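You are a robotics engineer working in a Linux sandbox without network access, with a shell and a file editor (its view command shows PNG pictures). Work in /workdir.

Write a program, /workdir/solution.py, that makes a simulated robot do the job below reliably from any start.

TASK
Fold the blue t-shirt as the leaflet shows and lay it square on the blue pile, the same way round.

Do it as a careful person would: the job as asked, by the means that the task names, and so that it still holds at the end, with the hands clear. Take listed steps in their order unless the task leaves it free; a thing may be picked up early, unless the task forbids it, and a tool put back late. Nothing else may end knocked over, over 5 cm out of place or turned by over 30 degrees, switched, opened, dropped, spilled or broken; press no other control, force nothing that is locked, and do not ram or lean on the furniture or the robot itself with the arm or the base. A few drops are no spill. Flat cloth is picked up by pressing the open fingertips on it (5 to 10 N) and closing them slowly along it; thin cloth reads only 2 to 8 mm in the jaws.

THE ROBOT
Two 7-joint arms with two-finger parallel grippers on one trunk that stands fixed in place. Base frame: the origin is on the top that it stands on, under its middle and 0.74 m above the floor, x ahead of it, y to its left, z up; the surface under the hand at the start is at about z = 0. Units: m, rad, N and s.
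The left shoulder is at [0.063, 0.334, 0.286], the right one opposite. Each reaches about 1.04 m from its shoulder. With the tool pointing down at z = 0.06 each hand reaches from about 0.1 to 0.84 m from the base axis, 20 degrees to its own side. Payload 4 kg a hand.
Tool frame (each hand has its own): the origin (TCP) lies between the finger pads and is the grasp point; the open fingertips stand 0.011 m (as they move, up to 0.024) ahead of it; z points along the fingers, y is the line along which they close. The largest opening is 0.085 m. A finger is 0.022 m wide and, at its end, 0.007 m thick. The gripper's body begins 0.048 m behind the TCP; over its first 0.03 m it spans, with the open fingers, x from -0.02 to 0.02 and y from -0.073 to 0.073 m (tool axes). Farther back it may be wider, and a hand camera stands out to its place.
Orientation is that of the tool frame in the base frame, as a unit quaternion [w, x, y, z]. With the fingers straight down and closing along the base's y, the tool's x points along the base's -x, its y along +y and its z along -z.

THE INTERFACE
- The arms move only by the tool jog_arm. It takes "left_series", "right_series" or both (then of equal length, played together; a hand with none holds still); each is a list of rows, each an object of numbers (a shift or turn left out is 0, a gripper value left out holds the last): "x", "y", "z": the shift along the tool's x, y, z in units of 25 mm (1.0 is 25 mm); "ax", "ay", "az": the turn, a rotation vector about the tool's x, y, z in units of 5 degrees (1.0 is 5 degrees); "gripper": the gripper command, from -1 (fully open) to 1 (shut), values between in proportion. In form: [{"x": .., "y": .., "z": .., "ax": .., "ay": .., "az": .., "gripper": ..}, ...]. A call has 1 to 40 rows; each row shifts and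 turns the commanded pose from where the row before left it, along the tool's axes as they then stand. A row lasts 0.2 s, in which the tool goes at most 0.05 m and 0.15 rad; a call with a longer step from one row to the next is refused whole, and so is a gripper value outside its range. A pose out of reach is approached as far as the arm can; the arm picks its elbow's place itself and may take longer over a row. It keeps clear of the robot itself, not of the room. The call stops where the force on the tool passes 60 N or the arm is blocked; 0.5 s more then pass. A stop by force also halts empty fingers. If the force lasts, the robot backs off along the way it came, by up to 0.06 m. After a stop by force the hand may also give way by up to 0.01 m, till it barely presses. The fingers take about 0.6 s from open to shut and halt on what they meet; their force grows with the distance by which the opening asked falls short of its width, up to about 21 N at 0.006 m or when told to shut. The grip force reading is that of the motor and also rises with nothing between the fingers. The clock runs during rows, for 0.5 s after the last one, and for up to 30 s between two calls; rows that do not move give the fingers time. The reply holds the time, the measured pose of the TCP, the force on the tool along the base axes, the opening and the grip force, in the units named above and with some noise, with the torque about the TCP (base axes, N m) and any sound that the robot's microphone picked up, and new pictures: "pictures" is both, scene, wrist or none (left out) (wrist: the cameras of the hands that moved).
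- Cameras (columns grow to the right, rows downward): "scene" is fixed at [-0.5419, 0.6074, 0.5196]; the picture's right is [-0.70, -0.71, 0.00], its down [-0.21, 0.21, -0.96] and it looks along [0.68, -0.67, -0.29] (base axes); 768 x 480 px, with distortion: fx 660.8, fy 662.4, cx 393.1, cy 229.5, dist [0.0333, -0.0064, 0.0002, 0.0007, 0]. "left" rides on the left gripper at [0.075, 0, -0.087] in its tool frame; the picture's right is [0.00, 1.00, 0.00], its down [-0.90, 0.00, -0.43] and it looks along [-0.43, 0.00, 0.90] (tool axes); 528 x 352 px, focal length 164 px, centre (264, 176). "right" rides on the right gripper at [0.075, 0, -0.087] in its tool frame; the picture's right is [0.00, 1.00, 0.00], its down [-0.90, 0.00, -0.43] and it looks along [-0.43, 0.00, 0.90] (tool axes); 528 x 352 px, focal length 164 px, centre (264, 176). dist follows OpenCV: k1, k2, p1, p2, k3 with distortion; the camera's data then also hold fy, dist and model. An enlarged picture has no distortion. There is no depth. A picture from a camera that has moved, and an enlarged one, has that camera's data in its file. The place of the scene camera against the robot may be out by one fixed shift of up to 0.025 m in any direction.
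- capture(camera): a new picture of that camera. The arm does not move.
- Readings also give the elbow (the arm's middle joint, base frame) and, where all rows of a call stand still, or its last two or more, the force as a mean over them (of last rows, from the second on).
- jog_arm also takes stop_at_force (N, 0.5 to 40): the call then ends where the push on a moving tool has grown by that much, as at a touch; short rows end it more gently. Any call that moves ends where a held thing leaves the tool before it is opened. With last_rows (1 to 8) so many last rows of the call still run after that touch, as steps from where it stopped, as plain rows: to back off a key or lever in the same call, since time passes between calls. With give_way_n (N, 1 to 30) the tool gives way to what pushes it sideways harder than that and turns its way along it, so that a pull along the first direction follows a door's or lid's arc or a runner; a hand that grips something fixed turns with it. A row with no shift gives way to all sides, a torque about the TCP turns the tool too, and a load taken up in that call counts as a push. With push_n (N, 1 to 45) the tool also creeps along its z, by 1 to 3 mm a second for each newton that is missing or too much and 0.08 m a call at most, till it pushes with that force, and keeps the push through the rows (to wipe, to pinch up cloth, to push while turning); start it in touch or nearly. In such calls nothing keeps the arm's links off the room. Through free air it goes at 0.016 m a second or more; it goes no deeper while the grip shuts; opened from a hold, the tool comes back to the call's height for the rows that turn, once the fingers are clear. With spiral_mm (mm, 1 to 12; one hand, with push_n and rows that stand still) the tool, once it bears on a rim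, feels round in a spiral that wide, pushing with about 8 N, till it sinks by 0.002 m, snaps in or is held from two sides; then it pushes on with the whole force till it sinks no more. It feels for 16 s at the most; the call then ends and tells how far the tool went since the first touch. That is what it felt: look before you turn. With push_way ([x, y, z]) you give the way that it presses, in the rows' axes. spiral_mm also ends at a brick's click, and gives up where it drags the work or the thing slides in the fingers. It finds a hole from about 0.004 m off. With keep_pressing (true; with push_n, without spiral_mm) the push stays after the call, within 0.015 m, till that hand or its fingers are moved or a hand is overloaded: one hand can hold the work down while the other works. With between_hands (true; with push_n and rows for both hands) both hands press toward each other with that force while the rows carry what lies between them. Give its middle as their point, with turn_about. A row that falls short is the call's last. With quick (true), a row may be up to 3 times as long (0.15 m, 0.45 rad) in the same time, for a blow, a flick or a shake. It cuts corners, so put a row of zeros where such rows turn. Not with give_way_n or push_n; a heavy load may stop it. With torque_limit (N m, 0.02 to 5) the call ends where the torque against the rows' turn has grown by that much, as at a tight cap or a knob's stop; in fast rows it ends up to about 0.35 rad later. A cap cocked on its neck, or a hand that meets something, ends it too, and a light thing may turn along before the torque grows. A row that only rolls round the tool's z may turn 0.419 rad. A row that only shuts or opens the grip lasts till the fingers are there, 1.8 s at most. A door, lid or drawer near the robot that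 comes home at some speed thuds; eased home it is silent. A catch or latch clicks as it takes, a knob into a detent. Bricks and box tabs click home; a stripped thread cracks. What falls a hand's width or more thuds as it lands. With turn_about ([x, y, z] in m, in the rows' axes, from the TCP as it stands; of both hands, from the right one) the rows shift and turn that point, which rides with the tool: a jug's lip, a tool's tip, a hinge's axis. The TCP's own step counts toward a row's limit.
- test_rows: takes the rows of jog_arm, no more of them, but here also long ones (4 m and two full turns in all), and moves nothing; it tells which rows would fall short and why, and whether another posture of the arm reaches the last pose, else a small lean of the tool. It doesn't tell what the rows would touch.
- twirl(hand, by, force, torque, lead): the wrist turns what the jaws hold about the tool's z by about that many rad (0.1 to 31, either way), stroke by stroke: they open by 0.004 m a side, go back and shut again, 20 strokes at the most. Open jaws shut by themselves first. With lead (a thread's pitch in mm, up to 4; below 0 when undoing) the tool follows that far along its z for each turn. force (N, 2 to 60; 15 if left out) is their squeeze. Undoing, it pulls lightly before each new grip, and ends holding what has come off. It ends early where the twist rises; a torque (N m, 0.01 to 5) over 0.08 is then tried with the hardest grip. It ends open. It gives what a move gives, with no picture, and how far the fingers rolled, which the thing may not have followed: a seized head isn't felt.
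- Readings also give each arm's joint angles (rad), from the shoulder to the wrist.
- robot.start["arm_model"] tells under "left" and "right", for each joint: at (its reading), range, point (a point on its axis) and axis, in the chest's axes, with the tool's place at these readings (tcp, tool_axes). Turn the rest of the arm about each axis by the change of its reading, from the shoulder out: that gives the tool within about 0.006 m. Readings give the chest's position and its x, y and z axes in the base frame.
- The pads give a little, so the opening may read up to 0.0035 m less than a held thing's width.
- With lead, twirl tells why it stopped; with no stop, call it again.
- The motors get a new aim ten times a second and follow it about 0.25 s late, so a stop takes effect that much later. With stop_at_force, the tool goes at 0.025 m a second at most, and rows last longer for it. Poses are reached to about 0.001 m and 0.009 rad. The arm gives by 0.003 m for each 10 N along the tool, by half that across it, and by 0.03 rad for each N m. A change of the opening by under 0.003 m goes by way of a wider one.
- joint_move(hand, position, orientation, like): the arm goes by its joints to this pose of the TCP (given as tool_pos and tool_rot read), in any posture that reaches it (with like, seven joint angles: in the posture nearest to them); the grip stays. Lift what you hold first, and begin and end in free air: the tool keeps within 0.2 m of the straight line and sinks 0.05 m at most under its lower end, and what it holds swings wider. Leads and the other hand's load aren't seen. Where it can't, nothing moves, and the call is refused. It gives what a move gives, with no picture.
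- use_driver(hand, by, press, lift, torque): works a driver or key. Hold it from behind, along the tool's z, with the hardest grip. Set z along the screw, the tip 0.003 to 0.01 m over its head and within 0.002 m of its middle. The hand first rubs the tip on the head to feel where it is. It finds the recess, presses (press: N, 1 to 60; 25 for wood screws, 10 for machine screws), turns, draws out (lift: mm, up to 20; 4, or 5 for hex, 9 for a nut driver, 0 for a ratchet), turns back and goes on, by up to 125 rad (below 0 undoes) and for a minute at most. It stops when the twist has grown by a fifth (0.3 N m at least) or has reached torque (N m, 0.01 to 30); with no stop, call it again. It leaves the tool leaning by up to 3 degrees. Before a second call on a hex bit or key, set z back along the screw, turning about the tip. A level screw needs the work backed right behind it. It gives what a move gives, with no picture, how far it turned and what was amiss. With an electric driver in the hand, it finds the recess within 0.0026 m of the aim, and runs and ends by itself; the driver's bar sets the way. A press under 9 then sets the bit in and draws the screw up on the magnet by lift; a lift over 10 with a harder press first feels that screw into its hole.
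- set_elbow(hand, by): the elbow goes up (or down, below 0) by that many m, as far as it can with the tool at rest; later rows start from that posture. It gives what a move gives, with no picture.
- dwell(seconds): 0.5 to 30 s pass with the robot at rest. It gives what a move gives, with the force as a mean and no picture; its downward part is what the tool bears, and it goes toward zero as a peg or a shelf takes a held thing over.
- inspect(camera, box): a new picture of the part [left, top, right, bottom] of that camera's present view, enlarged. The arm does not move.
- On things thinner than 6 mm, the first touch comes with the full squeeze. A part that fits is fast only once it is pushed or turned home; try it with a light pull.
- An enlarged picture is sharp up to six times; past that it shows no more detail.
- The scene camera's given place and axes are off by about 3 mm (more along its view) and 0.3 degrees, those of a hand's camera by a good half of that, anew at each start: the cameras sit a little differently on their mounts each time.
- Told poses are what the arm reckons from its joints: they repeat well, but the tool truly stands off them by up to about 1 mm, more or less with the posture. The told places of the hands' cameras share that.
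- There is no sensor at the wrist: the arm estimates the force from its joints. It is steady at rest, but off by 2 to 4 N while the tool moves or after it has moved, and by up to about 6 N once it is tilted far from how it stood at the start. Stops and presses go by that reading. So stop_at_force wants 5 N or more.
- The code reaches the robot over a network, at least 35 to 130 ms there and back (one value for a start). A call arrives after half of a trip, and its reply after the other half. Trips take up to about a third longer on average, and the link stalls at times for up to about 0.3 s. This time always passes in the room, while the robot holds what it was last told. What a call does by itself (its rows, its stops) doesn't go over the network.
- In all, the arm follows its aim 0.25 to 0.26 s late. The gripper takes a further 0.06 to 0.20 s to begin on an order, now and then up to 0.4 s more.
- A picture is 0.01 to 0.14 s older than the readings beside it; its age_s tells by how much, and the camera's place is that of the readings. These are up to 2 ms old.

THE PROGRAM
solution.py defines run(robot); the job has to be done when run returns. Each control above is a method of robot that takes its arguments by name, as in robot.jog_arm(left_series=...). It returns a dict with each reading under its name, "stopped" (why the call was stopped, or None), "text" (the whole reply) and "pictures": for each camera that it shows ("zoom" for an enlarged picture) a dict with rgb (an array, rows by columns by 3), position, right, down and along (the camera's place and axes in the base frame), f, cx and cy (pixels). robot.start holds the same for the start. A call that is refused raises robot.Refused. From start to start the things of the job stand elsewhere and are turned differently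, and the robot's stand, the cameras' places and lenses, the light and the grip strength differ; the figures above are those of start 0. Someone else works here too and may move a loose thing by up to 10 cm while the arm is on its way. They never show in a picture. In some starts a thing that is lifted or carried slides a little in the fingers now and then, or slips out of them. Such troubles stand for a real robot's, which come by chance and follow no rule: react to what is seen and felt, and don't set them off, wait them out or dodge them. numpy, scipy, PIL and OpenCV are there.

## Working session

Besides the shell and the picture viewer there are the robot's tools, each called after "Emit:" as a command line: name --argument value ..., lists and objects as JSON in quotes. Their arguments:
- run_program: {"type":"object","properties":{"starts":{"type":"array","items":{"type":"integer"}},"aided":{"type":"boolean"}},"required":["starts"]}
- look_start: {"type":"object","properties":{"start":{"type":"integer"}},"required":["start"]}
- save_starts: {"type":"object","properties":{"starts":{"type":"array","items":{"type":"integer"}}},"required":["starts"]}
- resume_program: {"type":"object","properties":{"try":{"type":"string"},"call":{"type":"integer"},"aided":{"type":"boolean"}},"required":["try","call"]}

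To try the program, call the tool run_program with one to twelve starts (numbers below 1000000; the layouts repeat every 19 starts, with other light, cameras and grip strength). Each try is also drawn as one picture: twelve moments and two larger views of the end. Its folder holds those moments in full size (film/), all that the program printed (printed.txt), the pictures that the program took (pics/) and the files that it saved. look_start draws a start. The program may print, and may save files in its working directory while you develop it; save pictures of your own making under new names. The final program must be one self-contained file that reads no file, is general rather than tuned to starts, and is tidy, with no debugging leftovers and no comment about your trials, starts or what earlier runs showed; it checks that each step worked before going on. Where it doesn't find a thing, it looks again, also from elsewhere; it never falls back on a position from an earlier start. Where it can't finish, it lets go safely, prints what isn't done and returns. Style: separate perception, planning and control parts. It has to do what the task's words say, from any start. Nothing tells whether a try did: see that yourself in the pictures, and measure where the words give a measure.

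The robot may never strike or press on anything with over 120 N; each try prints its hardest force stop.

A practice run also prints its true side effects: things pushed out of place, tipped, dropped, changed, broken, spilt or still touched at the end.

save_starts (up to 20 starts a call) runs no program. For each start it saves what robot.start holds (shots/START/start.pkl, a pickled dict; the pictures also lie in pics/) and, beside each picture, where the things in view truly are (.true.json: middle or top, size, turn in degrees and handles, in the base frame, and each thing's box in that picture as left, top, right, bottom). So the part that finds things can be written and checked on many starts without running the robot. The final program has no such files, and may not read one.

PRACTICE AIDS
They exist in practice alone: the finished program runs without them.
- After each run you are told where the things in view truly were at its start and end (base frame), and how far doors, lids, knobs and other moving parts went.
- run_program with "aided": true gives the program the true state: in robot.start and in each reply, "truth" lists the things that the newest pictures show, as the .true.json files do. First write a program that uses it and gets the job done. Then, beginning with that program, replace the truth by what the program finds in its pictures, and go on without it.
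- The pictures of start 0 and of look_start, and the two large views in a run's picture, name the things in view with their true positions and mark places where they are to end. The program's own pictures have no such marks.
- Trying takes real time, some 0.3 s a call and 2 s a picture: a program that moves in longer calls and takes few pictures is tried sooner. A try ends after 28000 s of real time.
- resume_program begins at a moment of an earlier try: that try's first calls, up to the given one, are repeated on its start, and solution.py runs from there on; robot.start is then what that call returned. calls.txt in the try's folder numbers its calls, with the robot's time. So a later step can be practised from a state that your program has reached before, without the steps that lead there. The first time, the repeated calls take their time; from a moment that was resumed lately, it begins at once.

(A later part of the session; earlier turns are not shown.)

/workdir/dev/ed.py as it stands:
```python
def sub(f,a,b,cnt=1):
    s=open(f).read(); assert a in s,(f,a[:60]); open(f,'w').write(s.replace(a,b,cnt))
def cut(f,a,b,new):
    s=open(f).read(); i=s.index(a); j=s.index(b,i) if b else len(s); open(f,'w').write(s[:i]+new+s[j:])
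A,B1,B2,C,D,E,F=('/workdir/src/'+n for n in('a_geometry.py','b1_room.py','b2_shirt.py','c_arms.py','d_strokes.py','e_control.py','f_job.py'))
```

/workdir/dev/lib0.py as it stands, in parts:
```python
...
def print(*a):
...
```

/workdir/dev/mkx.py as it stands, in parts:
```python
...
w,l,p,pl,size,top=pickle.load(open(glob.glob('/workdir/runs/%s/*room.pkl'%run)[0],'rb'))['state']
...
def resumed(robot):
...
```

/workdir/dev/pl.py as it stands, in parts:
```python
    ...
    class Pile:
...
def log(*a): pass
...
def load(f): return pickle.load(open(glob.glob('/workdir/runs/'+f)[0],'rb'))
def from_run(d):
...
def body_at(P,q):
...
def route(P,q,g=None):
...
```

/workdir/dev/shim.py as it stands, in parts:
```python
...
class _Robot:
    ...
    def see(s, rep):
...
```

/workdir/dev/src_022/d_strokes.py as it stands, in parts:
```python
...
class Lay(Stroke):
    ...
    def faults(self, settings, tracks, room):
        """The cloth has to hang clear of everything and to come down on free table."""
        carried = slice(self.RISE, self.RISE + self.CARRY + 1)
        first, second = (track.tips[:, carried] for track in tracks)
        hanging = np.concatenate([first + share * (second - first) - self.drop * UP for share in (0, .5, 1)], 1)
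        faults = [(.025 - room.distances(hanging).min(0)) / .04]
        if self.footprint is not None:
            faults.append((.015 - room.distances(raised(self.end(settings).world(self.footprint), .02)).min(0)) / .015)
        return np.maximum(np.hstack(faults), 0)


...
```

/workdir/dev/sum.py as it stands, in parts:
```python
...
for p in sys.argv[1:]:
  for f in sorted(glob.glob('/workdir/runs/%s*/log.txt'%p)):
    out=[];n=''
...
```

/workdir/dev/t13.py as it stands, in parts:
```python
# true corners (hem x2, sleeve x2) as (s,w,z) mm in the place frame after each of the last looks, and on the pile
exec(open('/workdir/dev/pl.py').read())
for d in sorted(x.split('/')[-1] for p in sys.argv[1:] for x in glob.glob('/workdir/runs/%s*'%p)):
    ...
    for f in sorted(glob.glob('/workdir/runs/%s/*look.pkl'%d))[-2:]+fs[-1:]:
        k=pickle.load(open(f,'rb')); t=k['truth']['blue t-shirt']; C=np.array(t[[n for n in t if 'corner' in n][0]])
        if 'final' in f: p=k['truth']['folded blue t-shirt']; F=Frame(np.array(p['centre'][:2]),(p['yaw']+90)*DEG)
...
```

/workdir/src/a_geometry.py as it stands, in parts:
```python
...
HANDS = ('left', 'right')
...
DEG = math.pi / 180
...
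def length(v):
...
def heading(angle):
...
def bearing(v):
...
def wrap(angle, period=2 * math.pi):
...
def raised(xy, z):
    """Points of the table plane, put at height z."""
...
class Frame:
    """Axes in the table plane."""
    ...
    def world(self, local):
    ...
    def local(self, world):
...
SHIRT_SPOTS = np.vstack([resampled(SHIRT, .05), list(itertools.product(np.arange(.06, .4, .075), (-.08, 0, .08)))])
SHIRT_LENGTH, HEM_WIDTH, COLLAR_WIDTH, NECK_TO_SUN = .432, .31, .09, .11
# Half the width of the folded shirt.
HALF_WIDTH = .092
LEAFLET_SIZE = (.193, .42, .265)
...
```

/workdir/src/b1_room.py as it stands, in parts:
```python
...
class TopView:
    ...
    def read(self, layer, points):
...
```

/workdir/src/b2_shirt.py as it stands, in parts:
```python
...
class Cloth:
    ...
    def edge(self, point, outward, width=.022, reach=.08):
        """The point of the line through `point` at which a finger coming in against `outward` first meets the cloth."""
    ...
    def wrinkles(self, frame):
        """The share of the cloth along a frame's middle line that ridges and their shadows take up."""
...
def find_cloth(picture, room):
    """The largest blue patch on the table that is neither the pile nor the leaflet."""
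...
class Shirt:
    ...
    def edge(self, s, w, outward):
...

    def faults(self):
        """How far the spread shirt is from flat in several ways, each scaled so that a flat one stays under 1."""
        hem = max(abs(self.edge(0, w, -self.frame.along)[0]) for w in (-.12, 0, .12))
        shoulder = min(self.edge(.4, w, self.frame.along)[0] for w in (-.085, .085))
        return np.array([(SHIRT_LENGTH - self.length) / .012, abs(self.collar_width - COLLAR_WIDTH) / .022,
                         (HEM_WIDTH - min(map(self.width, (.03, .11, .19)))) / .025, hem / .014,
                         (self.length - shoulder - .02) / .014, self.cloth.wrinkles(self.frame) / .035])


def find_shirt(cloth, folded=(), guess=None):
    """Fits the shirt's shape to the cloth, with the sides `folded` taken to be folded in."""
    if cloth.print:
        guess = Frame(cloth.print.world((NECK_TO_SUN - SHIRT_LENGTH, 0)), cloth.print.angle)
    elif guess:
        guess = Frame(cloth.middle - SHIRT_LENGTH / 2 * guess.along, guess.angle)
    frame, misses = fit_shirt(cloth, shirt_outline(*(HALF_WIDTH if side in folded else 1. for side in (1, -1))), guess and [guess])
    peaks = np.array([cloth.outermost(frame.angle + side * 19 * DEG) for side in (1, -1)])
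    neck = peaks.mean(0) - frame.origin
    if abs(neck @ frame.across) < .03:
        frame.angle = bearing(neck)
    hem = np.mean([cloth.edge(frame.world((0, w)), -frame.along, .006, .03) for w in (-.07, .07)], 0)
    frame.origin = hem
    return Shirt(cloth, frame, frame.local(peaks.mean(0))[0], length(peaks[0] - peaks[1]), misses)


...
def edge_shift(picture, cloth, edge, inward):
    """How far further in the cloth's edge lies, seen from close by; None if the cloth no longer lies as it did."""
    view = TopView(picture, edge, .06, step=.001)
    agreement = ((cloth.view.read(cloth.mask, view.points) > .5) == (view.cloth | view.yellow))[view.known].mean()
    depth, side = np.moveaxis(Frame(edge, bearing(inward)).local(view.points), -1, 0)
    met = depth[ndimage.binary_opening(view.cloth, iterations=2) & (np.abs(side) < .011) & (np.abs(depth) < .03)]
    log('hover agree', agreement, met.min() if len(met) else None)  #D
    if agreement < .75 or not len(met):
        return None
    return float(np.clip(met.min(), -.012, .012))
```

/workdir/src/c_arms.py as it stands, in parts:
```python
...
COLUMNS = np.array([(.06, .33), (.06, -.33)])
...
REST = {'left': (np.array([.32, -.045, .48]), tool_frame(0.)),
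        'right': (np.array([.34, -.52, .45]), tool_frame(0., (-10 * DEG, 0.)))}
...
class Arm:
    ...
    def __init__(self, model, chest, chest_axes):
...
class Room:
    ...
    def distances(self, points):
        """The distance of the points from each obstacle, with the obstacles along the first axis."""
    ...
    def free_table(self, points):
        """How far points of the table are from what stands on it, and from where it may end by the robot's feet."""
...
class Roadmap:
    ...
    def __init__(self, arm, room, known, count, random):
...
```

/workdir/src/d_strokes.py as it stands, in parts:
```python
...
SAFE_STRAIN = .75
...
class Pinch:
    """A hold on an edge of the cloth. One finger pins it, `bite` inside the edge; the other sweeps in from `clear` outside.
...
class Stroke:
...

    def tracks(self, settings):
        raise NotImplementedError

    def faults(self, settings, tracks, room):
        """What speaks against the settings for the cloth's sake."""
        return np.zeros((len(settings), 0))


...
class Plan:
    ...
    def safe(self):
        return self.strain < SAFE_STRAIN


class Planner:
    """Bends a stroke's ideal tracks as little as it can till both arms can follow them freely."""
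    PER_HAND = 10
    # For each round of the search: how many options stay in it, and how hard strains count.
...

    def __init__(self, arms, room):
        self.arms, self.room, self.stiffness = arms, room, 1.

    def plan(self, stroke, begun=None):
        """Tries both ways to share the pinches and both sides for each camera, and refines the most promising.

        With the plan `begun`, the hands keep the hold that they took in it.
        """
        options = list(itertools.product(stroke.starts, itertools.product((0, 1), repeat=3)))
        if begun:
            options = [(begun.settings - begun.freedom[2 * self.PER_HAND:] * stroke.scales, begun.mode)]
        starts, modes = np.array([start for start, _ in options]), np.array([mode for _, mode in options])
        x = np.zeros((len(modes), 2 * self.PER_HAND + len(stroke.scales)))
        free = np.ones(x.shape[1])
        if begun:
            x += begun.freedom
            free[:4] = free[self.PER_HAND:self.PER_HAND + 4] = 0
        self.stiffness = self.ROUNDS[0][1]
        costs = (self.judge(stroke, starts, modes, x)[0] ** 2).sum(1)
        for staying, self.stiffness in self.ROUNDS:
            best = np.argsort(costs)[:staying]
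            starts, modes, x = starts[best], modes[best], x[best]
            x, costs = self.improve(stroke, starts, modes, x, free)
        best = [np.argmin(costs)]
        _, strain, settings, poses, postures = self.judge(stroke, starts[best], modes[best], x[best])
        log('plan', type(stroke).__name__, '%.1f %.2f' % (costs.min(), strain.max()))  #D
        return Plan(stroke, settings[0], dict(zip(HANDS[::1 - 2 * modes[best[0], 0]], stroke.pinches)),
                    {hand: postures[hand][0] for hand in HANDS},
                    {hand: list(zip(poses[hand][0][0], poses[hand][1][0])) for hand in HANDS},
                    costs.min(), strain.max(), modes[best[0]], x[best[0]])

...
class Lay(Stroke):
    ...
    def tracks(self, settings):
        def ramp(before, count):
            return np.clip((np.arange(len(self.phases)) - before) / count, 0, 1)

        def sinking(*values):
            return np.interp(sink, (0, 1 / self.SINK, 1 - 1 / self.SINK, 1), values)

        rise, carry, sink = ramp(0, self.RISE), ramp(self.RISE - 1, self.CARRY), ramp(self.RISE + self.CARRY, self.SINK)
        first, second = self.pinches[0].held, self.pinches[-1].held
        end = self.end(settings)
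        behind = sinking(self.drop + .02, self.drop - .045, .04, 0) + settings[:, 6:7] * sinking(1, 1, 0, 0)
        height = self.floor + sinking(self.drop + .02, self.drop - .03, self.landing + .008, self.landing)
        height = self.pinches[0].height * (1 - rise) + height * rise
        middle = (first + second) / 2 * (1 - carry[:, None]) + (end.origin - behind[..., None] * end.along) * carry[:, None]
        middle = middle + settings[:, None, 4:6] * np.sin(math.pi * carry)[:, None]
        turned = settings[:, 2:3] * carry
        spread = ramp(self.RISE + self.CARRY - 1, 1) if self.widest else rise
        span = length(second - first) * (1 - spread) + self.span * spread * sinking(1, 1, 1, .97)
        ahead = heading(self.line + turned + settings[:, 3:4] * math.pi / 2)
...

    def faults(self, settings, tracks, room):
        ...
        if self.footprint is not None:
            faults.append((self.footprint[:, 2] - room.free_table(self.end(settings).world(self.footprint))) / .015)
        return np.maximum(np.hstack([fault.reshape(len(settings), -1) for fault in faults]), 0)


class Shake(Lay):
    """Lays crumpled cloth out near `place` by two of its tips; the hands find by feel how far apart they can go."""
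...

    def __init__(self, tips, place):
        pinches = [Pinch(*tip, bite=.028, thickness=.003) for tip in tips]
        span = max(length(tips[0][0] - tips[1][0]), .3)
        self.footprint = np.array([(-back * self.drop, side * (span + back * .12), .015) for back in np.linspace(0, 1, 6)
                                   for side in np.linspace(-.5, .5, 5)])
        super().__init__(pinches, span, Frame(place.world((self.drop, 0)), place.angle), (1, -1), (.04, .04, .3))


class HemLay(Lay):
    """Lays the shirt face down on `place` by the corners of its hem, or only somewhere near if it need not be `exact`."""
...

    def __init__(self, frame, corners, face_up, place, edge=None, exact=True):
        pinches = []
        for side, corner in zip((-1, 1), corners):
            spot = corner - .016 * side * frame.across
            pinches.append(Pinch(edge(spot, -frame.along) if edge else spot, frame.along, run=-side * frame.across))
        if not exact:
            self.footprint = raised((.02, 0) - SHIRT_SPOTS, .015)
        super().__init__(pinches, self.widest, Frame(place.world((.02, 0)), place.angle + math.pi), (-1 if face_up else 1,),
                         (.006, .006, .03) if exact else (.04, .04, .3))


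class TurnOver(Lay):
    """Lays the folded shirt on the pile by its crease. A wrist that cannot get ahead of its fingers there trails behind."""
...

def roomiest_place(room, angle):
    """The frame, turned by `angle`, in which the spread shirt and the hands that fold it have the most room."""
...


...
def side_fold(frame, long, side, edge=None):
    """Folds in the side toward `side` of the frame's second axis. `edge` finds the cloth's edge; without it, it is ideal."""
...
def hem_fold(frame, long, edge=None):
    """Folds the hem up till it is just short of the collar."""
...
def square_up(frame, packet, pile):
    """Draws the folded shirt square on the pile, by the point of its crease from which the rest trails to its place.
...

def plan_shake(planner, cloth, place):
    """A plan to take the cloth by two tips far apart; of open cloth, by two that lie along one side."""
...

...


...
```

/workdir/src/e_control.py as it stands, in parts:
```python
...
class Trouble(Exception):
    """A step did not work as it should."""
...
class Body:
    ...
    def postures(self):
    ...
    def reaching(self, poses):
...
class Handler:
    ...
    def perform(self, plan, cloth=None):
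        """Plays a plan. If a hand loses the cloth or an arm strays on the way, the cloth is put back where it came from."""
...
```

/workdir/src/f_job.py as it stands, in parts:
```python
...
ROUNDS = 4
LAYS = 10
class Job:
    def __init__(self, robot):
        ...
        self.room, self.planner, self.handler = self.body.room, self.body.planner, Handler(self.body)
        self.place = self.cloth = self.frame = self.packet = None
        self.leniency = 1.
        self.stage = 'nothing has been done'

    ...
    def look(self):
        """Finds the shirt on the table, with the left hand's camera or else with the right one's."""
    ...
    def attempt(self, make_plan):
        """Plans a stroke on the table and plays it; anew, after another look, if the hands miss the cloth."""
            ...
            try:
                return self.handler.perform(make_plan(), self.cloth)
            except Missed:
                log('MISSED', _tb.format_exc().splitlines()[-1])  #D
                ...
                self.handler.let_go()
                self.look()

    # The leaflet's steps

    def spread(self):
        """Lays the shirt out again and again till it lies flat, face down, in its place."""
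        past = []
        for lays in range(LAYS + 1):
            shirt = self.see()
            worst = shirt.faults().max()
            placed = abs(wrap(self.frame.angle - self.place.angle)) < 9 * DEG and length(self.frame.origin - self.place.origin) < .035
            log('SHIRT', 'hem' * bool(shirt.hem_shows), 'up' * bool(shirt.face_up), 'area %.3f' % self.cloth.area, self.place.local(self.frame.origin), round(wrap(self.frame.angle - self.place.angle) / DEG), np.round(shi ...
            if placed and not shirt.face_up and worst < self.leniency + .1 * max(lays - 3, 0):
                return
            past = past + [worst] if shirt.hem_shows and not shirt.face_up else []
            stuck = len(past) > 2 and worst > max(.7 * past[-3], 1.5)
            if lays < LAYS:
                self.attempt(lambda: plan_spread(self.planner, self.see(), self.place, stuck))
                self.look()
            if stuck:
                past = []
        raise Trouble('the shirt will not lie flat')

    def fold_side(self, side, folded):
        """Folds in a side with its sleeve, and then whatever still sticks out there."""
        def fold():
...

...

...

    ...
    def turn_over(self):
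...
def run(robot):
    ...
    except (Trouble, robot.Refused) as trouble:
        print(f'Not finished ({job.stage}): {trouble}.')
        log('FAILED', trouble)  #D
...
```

View /workdir/pics/m.png

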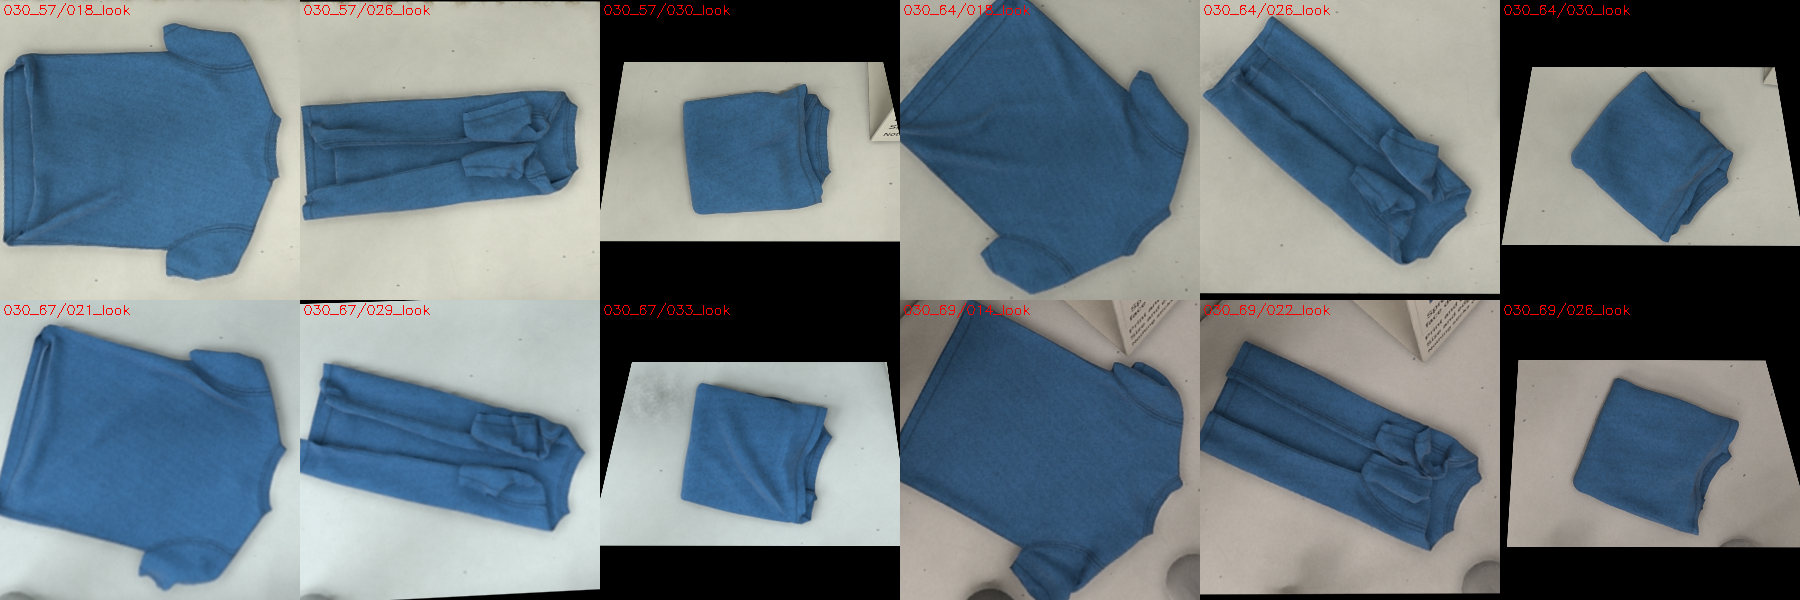

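```bash
cd /workdir && python -c "
import pickle;print(pickle.load(open('runs/030_start69/030_final.pkl','rb'))['truth']['blue t-shirt'])"; sed -i "s/if 'corner' in n\]\[0\]/if 'corner' in n][-1]/" dev/t13.py; python dev/t13.py 030; grep -h "PLAN TurnOver" runs/030_start{57,59,64,67,68,69}/log.txt | cut -d' ' -f1,7-; python dev/v.py -w 1 -n 4 -p 440 runs/030_start57/033_held.pkl runs/030_start64/033_held.pkl
```

```text
{'name': 'blue t-shirt', 'centre': [0.424, -0.555, 0.075], 'corners': [[0.412, -0.686, 0.076], [0.558, -0.529, 0.072], [0.43, -0.415, 0.084], [0.296, -0.551, 0.078]], 'top_z': 0.097, 'own_corners': [[0.44, -0.432, 0.073], [0.542, -0.541, 0.067], [0.479, -0.589, 0.071], [0.464, -0.529, 0.073]], 'lies_open': 0.29, 'neck': [0.505, -0.475, 0.064]}
57 [10,-52,4],[44,42,19],[369,63,15],[346,-49,23] top36 | [410,-61,29],[381,48,19],[369,64,13],[350,-47,21] top43 | [8,102,23],[32,-58,64],[50,-78,69],[34,40,63] top107
59 [3,-44,12],[11,27,19],[355,65,25],[320,-36,26] top38 | [426,-51,8],[414,22,5],[357,59,17],[323,-31,23] top39 | [73,89,73],[77,-74,72],[41,-58,72],[11,33,77] top103
64 [13,-10,8],[16,36,13],[334,80,18],[339,-27,15] top34 | [412,-18,19],[414,52,12],[335,81,16],[339,-26,15] top45 | [94,93,49],[51,-69,68],[32,-94,64],[111,50,63] top106
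67 [1,-35,16],[22,48,14],[348,80,22],[316,-27,24] top34 | [431,-41,23],[419,54,14],[348,82,17],[317,-25,18] top41 | [81,104,48],[85,-96,75],[55,-96,74],[9,18,80] top105
68 [18,-22,17],[13,35,17],[361,73,23],[330,6,14] top42 | [414,-28,11],[416,42,11],[364,73,12],[330,6,11] top39 | [83,57,66],[100,-62,69],[65,-85,83],[53,-7,67] top110
69 [-1,-27,6],[-1,45,15],[316,65,33],[362,17,20] top33 | [429,-29,11],[420,72,17],[320,67,23],[364,15,16] top38 | [84,79,73],[87,-70,67],[8,-64,71],[37,-9,73] top97
[187 19.8 strain 0.07 [0.0, 1.0, 1.0] [-0.001, 0.0, -1.21, -1.0, 0.008, 0.0, 0.033, -0.81, 0.608] [[16, 25, 55], [14, 15, 35]]
[166 6.3 strain 0.02 [0.0, 0.0, 1.0] [-0.0, -0.0, -1.428, -1.0, -0.001, 0.017, 0.028, 0.155, 0.611] [[7, 33, 20], [6, 22, 35]]
[179 22.6 strain 0.09 [0.0, 1.0, 1.0] [-0.002, 0.0, -0.588, -1.0, 0.005, -0.002, 0.032, -0.845, 0.61] [[16, 26, 54], [14, 14, 35]]
[224 56.3 strain 0.43 [0.0, 1.0, 1.0] [-0.005, 0.0, -1.698, -1.0, -0.0, -0.074, 0.036, -1.004, 0.611] [[9, 46, 61], [17, 16, 35]]
[172 48.6 strain 0.11 [0.0, 1.0, 1.0] [-0.084, -0.0, -1.817, -1.0, -0.029, 0.022, 0.021, -0.58, 0.611] [[15, 49, 44], [14, 17, 35]]
[158 9.8 strain 0.02 [0.0, 0.0, 1.0] [-0.0, -0.0, -0.419, -1.0, -0.0, -0.001, 0.033, -0.385, 0.611] [[7, 38, 40], [7, 15, 35]]
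```

View /workdir/pics/m.png

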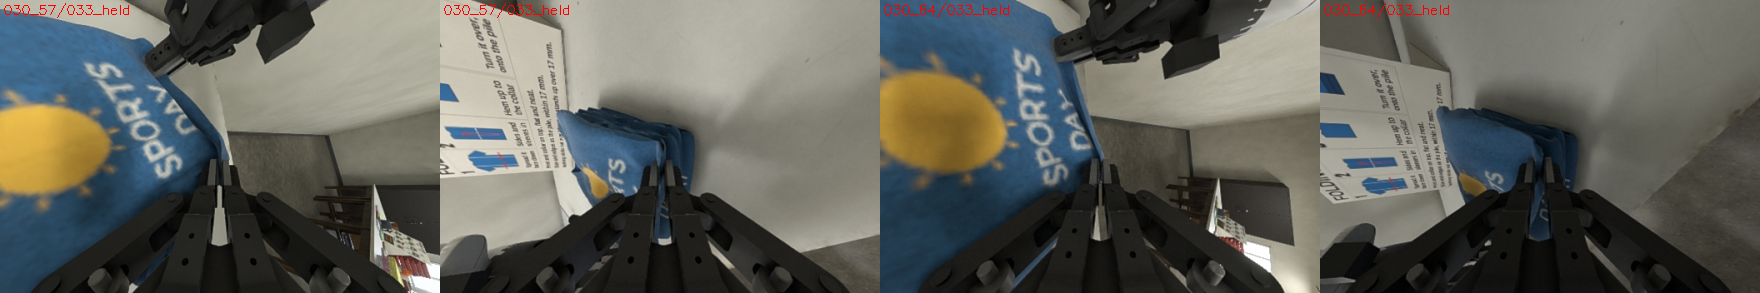

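```bash
cd /workdir; python dev/v.py -w 1 -n 3 -p 560 runs/028_start53/005_hang.pkl runs/029_start53/005_hang.pkl; ls runs/026_start53/*.pkl runs/025_start38/*final.pkl runs/022_*/*final.pkl | cut -c6- | tr '\n' ' '
```

```text
022_start35/028_final.pkl 025_start38/030_final.pkl ls: cannot access 'runs/026_start53/*.pkl': No such file or directory
```

View /workdir/pics/m.png

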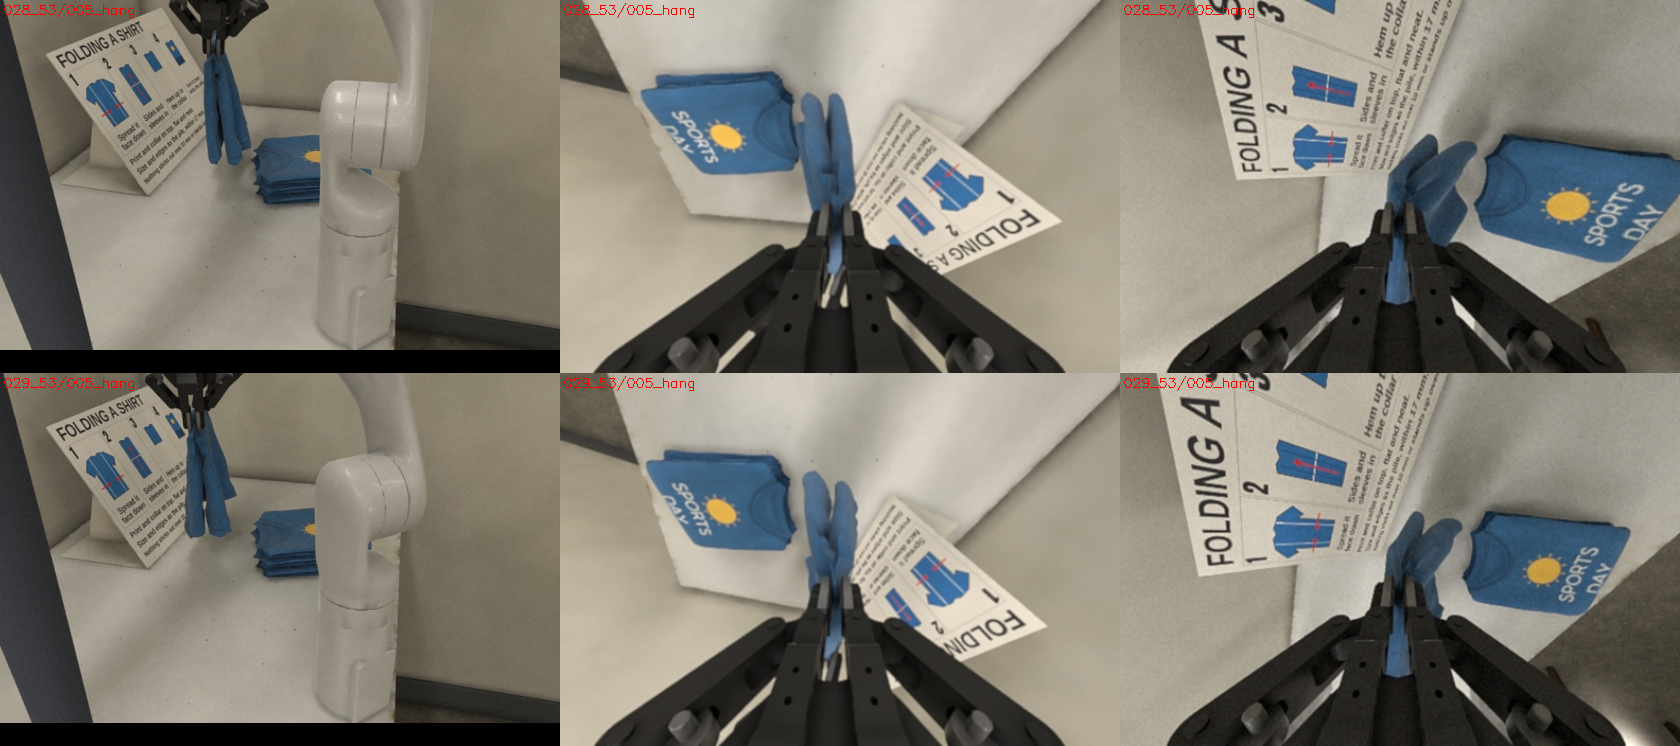

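```bash
cd /workdir && cat > /tmp/e5.py <<'EOF'
exec(open('/workdir/dev/ed.py').read())
sub(A,"HALF_WIDTH = .092","HALF_WIDTH = .094")
# planner retries
cut(D,"    def __init__(self, arms, room):\n        self.arms, self.room, self.stiffness","        self.stiffness = self.ROUNDS[0][1]",'''    def __init__(self, arms, room):
        self.arms, self.room, self.stiffness = arms, room, 1.
        self.random = np.random.default_rng(0)

    def plan(self, stroke, begun=None):
        """The best plan of a few searches. With the plan `begun`, the hands keep the hold that they took in it."""
        plans = []
        for scatter in (0., .8, 1.3):
            plans.append(self.search(stroke, begun, scatter))
            if plans[-1].price < 50:
                break
        return min(plans, key=lambda plan: plan.price)

    def search(self, stroke, begun=None, scatter=0.):
        """Tries both ways to share the pinches and both sides for each camera, and refines the most promising."""
        options = list(itertools.product(stroke.starts, itertools.product((0, 1), repeat=3)))
        free = np.ones(2 * self.PER_HAND + len(stroke.scales))
        if begun:
            options = [(begun.settings - begun.freedom[2 * self.PER_HAND:] * stroke.scales, begun.mode)]
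            free[:4] = free[self.PER_HAND:self.PER_HAND + 4] = 0
        starts, modes = np.array([start for start, _ in options]), np.array([mode for _, mode in options])
        x = free * self.random.normal(0, scatter, (len(modes), len(free))) + (begun.freedom if begun else 0.)
''')
sub(D,'''        return self.strain < SAFE_STRAIN
''','''        return self.strain < SAFE_STRAIN

    @property
    def price(self):
        return self.cost + 30 * self.strain + 200 * (not self.safe)
''')
# descent profiles
cut(D,"        def sinking(*values):","        height = self.pinches[0].height",'''        rise, carry, sink = ramp(0, self.RISE), ramp(self.RISE - 1, self.CARRY), ramp(self.RISE + self.CARRY, self.SINK)
        first, second = self.pinches[0].held, self.pinches[1].held
        end = self.end(settings)
        steps, *columns = np.array(self.descent()).T
        behind, height, sliding, taut = (np.interp(sink * self.SINK, steps, column) for column in columns)
        behind, height = behind + settings[:, 6:7] * sliding, self.floor + height
''')
sub(D,"spread * sinking(1, 1, 1, .97)","spread * taut")
sub(D,'''    def tracks(self, settings):
        def ramp(''','''    def descent(self):
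        """Marks of the way down: the step, the way still to go, the height, and the shares of the slide and the span."""
        return [(0, self.drop + .02, self.drop + .02, 1, 1), (1, self.drop - .045, self.drop - .03, 1, 1),
                (self.SINK - 1, .04, self.landing + .008, 0, 1), (self.SINK, 0, self.landing, 0, .97)]

    def tracks(self, settings):
        def ramp(''')
sub(D,'''    def faults(self, settings, tracks, room):
        return np.hstack([super()''','''    def descent(self):
        """The shirt is let down beside the pile and drawn in over its edge, which smooths the hanging layers shut."""
        return [(0, self.drop + .03, self.drop + .02, 1, 1), (1, self.drop + .015, self.drop - .04, 1, 1),
                (2, self.drop - .02, self.drop - .075, 0, 1), (self.SINK - 2, .085, self.landing + .018, 0, 1),
                (self.SINK, 0, self.landing, 0, .99)]

    def faults(self, settings, tracks, room):
        return np.hstack([super()''')
# hem lay inset
sub(D,'''    def __init__(self, frame, corners, face_up, place, edge=None, exact=True):
        pinches = []
        for side, corner in zip((-1, 1), corners):
            spot = corner - .016 * side * frame.across
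''','''    def __init__(self, frame, corners, face_up, place, edge=None, exact=True):
        pinches = []
        for side, corner in zip((-1, 1), corners):
            spot = corner - (.016 if exact else .045) * side * frame.across
''')
sub(D,'''        if not exact:
            self.footprint = raised((.02, 0) - SHIRT_SPOTS, .015)
''','''        if not exact:
            self.widest, self.footprint = self.widest - .058, raised((.02, 0) - SHIRT_SPOTS, .015)
''')
cut(D,"def roomiest_place(","# =====","")
cut(D,"def plan_shake(",None,'''def plan_shake(planner, cloth, stage):
    """A plan to take the cloth by two tips far apart; of open cloth, by two that lie along one side."""
    def worth(pair):
        across = Frame(pair[0][0], bearing(pair[1][0] - pair[0][0])).local(cloth.outline)[:, 1]
        return length(pair[0][0] - pair[1][0]) - 1.5 * (cloth.area > .06) * min(across.max(), -across.min())

    tips = [tip for tip in cloth.tips() if planner.room.distances(raised(tip[0], .06)).min() > .035]
    plans = []
    for pair in sorted(itertools.combinations(tips, 2), key=worth, reverse=True)[:20]:
        plan = planner.plan(Shake(pair, stage))
        if plan.price < 180:
            plans.append((plan.price - 2000 * worth(pair), len(plans), plan))
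            if plan.price < 70 or len(plans) > 3:
                break
    return min(plans)[2] if plans else None


def plan_spread(planner, shirt, stage, place, by_shoulders):
    """The next plan toward the flat shirt: by its shoulders or its hem if they show and can be reached, else by two tips."""
    frame, cloth, strokes = shirt.frame, shirt.cloth, []
    if shirt.hem_shows:
        shoulders = [(cloth.edge(frame.world((shirt.length - .03, w)), frame.along), -frame.along) for w in (-.115, .115)]
        strokes = [Shake(shoulders, goal, .25) for goal in (place, stage) if by_shoulders]
        strokes += [HemLay(frame, shirt.hem_corners, shirt.face_up, place, cloth.edge, exact) for exact in (True, False)]
    return next((plan for plan in map(planner.plan, strokes) if plan.price < 110), None) or plan_shake(planner, cloth, stage)


def roomiest_place(room, angle, spots):
    """The frame, turned by `angle`, in which the spread shirt and hands at `spots` on both its sides have the most room."""
    x, y = np.meshgrid(np.arange(.1, .45, .01), np.arange(-.25, .25, .01))
    frames = Frame(np.stack([x.ravel(), y.ravel()], -1)[:, None] - SHIRT_LENGTH / 2 * heading(angle), angle)
    pinches = frames.world([(s, sign * w) for sign in (-1, 1) for s, w in spots])
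    cloth = np.maximum(.02 - room.free_table(frames.world(SHIRT_SPOTS)), 0) / np.where(np.abs(SHIRT_SPOTS[:, 1]) > .18, .025, .01)
    hands = np.maximum(.1 - room.distances(raised(pinches, .1)).min(0), 0) / .04
    cramped = np.maximum(.27 - length(pinches[:, :, None] - COLUMNS).min(-1), 0) / .06
    costs = (cloth ** 2).sum(1) + (hands ** 2 + cramped ** 2).sum(1) * 4 / len(spots)
    return Frame(frames.origin[costs.argmin(), 0], angle), costs.min()


def cheapest_place(planner, angles, spots, strokes):
    """Of the roomiest places at these angles, the one whose `strokes` suit the arms best."""
    places = []
    for place, price in sorted((roomiest_place(planner.room, angle, spots) for angle in angles), key=lambda found: found[1])[:10]:
        for stroke in strokes(place):
            if not places or price < min(places)[0]:
                price += planner.search(stroke).price
        places.append((price, len(places), place))
        log('place', round(place.angle / DEG), place.world((.216, 0)), price)  #D
    return min(places)[2]


def ideal_hem_lay(source, face_up, place):
    return HemLay(source, source.world([(0, -HEM_WIDTH / 2), (0, HEM_WIDTH / 2)]), face_up, place)


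def choose_place(planner):
    """Where to spread the shirt so that all of its folds and the way to the pile suit the arms."""
    def strokes(place):
        packet = Pile(Frame(place.world((SHIRT_LENGTH - pile.size[0] / 2, 0)), place.angle), pile.size, 0.)
        return (side_fold(place, SHIRT_LENGTH, -1), side_fold(place, SHIRT_LENGTH, 1), hem_fold(place, SHIRT_LENGTH),
                TurnOver(packet, pile), ideal_hem_lay(place, False, place))

    pile = planner.room.pile
    spots = (.02, .14), (.31, .19), (.41, .07), (0, .07)
    return cheapest_place(planner, pile.frame.angle + np.arange(140, 321, 10) * DEG, spots, strokes)


def choose_stage(planner, cloth, place):
    """Where to shake the shirt out so that it can be laid from there on its place, whichever face comes up."""
    def strokes(stage):
        return Shake(tips, stage), ideal_hem_lay(stage, True, place), ideal_hem_lay(stage, False, place)

    tips = max(itertools.combinations(cloth.tips(), 2), key=lambda pair: length(pair[0][0] - pair[1][0]))
    return cheapest_place(planner, np.arange(0, 360, 20) * DEG, ((0, .14), (.41, .15)), strokes)


''')
sub(D,'''    def __init__(self, tips, place):
        pinches = [Pinch(*tip, bite=.028, thickness=.003) for tip in tips]
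        span = max(length(tips[0][0] - tips[1][0]), .3)
        self.footprint = np.array([(-back * self.drop, side * (span + back * .12), .015) for back in np.linspace(0, 1, 6)
                                   for side in np.linspace(-.5, .5, 5)])
''','''    def __init__(self, tips, place, span=.3):
        pinches = [Pinch(*tip, bite=.028, thickness=.003) for tip in tips]
        span = max(length(tips[0][0] - tips[1][0]), span)
        self.footprint = np.array([(-back * self.drop, side * (span + back * .12)) for back in np.linspace(0, 1, 6)
                                   for side in np.linspace(-.5, .5, 5)])
''')
sub(D,"raised((.02, 0) - SHIRT_SPOTS, .015)","(.02, 0) - SHIRT_SPOTS")
sub(D,"(self.footprint[:, 2] - room","(.015 - room")
# perception
cut(B2,"    agreement = ((cloth.view.read","    depth, side =",'''    was, now = cloth.view.read(cloth.mask, view.points)[view.known] > .5, (view.cloth | view.yellow)[view.known]
''')
cut(B2,"    log('hover agree'",None,'''    log('hover agree', (was & now).sum() / was.sum(), (~was & ~now).sum() / (~was).sum(), met.min() if len(met) else None)  #D
    if (was & now).sum() < .45 * was.sum() or (~was & ~now).sum() < .35 * (~was).sum():
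        return None
    return float(np.clip(met.min(), -.012, .012)) if len(met) else 0.


''')
sub(B2,"self.cloth.wrinkles(self.frame) / .035","self.cloth.wrinkles(self.frame) / .02")
cut(B2,"    def faults(self):","def find_shirt",'''    def unevenness(self):
        """How far the spread shirt's body and its top are from flat, each scaled so that a flat one stays under 1."""
        hem = max(abs(self.edge(0, w, -self.frame.along)[0]) for w in (-.12, 0, .12))
        shoulder = min(self.edge(.4, w, self.frame.along)[0] for w in (-.085, .085))
        body = ((SHIRT_LENGTH - self.length) / .012, (HEM_WIDTH - min(map(self.width, (.03, .11, .19)))) / .025, hem / .014,
                self.cloth.wrinkles(self.frame) / .02)
        top = abs(self.collar_width - COLLAR_WIDTH) / .022, (self.length - shoulder - .02) / .014
        self.faults = np.array([body[0], top[0], body[1], body[2], top[1], body[3]])  #D
        return max(body), max(top)


''')
cut(F,"    def spread(self):","    def fold_side",'''    def spread(self):
        """Lays the shirt out again and again till it lies flat, face down, in its place.

        A lay by the hem opens the top and the sleeves. One by the shoulders lets the front and the back fall into line.
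        """
        hem_lays = 0
        for lays in itertools.count():
            shirt = self.see()
            body, top = np.array(shirt.unevenness()) / (self.leniency + .12 * max(lays - 4, 0))
            placed = abs(wrap(self.frame.angle - self.place.angle)) < 9 * DEG and length(self.frame.origin - self.place.origin) < .035
            log('SHIRT', 'hem' * bool(shirt.hem_shows), 'up' * bool(shirt.face_up), 'area %.3f' % self.cloth.area, self.place.local(self.frame.origin), round(wrap(self.frame.angle - self.place.angle) / DEG), np.round(shirt.faults, 1))  #D
            if hem_lays and placed and not shirt.face_up and max(body, top) < 1:
                return
            if lays == LAYS:
                raise Trouble('the shirt will not lie flat')
            by_shoulders = not shirt.face_up and hem_lays > (0 if body > 1 else 1)
            stroke = self.attempt(lambda: plan_spread(self.planner, self.see(), self.stage, self.place, by_shoulders))
            hem_lays = hem_lays + 1 if isinstance(stroke, HemLay) else 0
            self.look()

''')
sub(F,'''                return self.handler.perform(make_plan(), self.cloth)
''','''                plan = make_plan()
                self.handler.perform(plan, self.cloth)
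                return plan.stroke
''')
s=open(F).read().replace("self.stage = '","self.undone = '").replace('job.stage','job.undone').replace("self.place = self.cloth =","self.place = self.stage = self.cloth ="); open(F,'w').write(s)
sub(F,'''                self.look()
                self.spread()''','''                self.look()
                self.stage = self.stage or choose_stage(self.planner, self.cloth, self.place)
                self.spread()''')
EOF
python /tmp/e5.py && cat > dev/t12.py <<'EOF'
# whole chain of plans + routes for recorded rooms
exec(open('/workdir/dev/pl.py').read())
for d in sys.argv[1:]:
    d=d.replace('_','_start'); P,old=from_run(d); c=find_cloth(load(d+'/002_look.pkl')['pic'],P.room); t=time.time()
    place=choose_place(P); stage=choose_stage(P,c,place); pile=P.room.pile; t=time.time()-t
    packet=Pile(Frame(place.world((SHIRT_LENGTH-.112,0)),place.angle),np.array([.224,.19]),0.)
    sh=[(place.world((.4,w)),-place.along) for w in(-.115,.115)]
    pls=[plan_shake(P,c,stage)]+[P.plan(s) for s in(ideal_hem_lay(stage,1,place),ideal_hem_lay(stage,0,place),Shake(sh,place,.25),ideal_hem_lay(place,0,place),side_fold(place,.432,1),side_fold(place,.432,-1),hem_fold(place,.432),TurnOver(packet,pile))]
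    R=body_at(P,dict(left=0,right=0)).reaching(REST); out=[]
    for n,p in zip('sh up dn sho hem s1 s2 hf TO'.split(),pls):
        r=[route(P,R,{h:p.postures[h][0] for h in HANDS}),route(P,{h:p.postures[h][-1] for h in HANDS})]
        out.append('%s%d/%d%s'%(n,p.cost,p.strain*100,'!NOWAY'*any('NONE' in x for x in r)))
    print(int(d[9:])%19,'%ds'%t,round(old.angle/DEG)%360,round(place.angle/DEG)%360,round(stage.angle/DEG),' '.join(out),p.settings[[0,6,7,8]],flush=True)
EOF
export OMP_NUM_THREADS=1; (python dev/t12.py 030_65 030_58 030_57 030_60 030_69 030_59 > /tmp/o1 2>&1 &  python dev/t12.py 030_71 030_61 030_67 030_68 030_63 030_64 > /tmp/o2 2>&1 &) ; cat > dev/x_to.py <<'EOF'
def experiment(robot):
    job=resumed(robot); job.look(); job.turn_over(); job.square_up()
EOF
python dev/mkx.py 025_start53 dev/x_to.py
```

```text
built 1791
```

Emit:
resume_program --try "025_start53" --call 116 --aided true

```text
start 53: the program ran to its end; ended at 376 s after 27 calls; force stops 0; side effects: none; picture: runs/031_start53/film.png
truly, at the start (base frame, m): blue t-shirt middle [0.223, -0.116, 0.026], its own corners (two of the hem, then the upper outer ends) [[0.239, -0.106, 0.001], [0.173, -0.099, 0.001], [0.131, -0.094, 0.005], [0.321, -0.108, 0.001]], the middle of its top edge [0.131, -0.047, 0.001], 24% lying open; folded blue t-shirt middle [0.391, -0.494, 0.052], turned -28.0 degrees; folded blue t-shirt middle [0.398, -0.485, 0.031], turned -27.0 degrees; folded blue t-shirt middle [0.389, -0.486, 0.01], turned -29.0 degrees; leaflet middle [0.718, -0.286, 0.133], turned -47.0 degrees
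truly, at the end (base frame, m): blue t-shirt middle [0.384, -0.501, 0.075], its own corners (two of the hem, then the upper outer ends) [[0.362, -0.385, 0.068], [0.486, -0.443, 0.07], [0.439, -0.466, 0.067], [0.359, -0.483, 0.075]], the middle of its top edge [0.434, -0.395, 0.064], 29% lying open; folded blue t-shirt middle [0.391, -0.494, 0.052], turned -28.0 degrees; folded blue t-shirt middle [0.397, -0.485, 0.031], turned -27.0 degrees; folded blue t-shirt middle [0.389, -0.486, 0.01], turned -29.0 degrees
```

```bash
cd /workdir; cat /tmp/o1 /tmp/o2; python dev/sum.py 031; cat > dev/t13.py <<'EOF'
# truth on the pile, mm in the true pile frame: outline corners | hem corners, sleeve ends | neck | top
exec(open('/workdir/dev/pl.py').read())
for d in sorted(x.split('/')[-1] for p in sys.argv[1:] for x in glob.glob('/workdir/runs/%s*'%p)):
    for f in sorted(glob.glob('/workdir/runs/%s/*final.pkl'%d))[-1:]:
        k=pickle.load(open(f,'rb')); t=k['truth']['blue t-shirt']; p=k['truth']['folded blue t-shirt']; F=Frame(np.array(p['centre'][:2]),(p['yaw']+90)*DEG)
        m=lambda C,n=3:str(np.round(1000*np.c_[F.local(np.array(C)),np.array(C)[:,2]][:,:n]).astype(int).tolist()).replace(' ','')[1:-1]
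        print(d.replace('start',''),m(sorted(t['corners'],key=lambda c:bearing(F.local(c))),2),'|',m(t['own_corners']),'|',m([t['neck']]),'top%d'%(1000*t['top_z']))
EOF
python dev/t13.py 028 029 031; python dev/fin.py 330 5 runs/028*/*final.pkl runs/031_*/*final.pkl >/dev/null
```

```text
8 152s 298 258 260 sh16/6 up45/36 dn24/7 sho8/3 hem24/6 s13/2 s212/6 hf36/15 TO15/6 [-0.     0.033 -0.443  0.611]
1 134s 253 253 260 sh12/5 up20/24 dn21/15 sho9/4 hem21/8 s11/2 s25/6 hf16/7 TO5/1 [-0.     0.029  0.106  0.618]
0 164s 267 267 300 sh4/1 up7/2 dn4/0 sho2/3 hem5/1 s10/0 s23/2 hf6/4 TO20/7 [-0.001  0.032 -0.811  0.611]
3 168s 212 302 60 sh5/3 up9/7 dn13/13 sho2/1 hem6/4 s11/1 s23/4 hf11/3 TO53/18 [-0.092  0.026 -0.68   0.61 ]
12 151s 243 243 300 sh5/2 up35/19 dn17/2 sho6/2 hem16/8 s11/1 s22/7 hf17/4 TO9/3 [-0.     0.031 -0.383  0.611]
2 153s 285 285 240 sh8/2 up7/16 dn23/27 sho5/16 hem5/2 s13/8 s27/9 hf8/1 TO6/2 [-0.     0.028  0.146  0.611]
14 140s 241 251 240 sh9/5 up20/7 dn18/2 sho6/3 hem21/5 s12/2 s26/5 hf21/9 TO9/6 [-0.     0.037 -0.462  0.611]
4 146s 238 288 240 sh6/4 up14/19 dn33/47 sho14/25 hem8/11 s14/3 s218/12 hf7/5 TO8/3 [-0.     0.03  -0.34   0.611]
10 165s 254 254 60 sh18/49 up7/2 dn6/4 sho1/1 hem12/8!NOWAY s12/10 s25/3 hf15/7 TO62/46 [-0.079  0.022 -0.511  0.612]
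11 155s 262 262 300 sh3/4 up5/14 dn1/5 sho1/1 hem2/1 s10/3 s22/2 hf3/2 TO45/8 [-0.079  0.016 -0.475  0.609]
6 175s 283 283 40 sh8/2 up11/3 dn22/34 sho5/4 hem9/12 s14/8 s28/10 hf9/2 TO7/3 [-0.     0.034 -0.471  0.611]
7 163s 226 226 80 sh2/0 up4/0 dn5/0 sho1/1 hem5/1 s10/0 s20/0 hf11/3 TO20/5 [-0.001  0.031 -0.863  0.609]
53: #2 PA[218,201]u115 Tu(6,.05) #6 ON[-1,3]2b[[14,16],[7,13]] END r1618
028_53 [-82,-86],[119,-82],[94,93],[-97,82] | [96,66,67],[99,-54,67],[51,-33,70],[4,25,75] | [116,8,61] top99
029_53 [-89,-80],[118,-77],[77,111],[-111,71] | [77,93,69],[104,-60,68],[73,-19,68],[5,32,74] | [114,23,63] top101
031_53 [-95,-87],[105,-84],[70,113],[-109,81] | [83,77,68],[90,-60,70],[47,-29,67],[-5,33,75] | [108,9,64] top97
```

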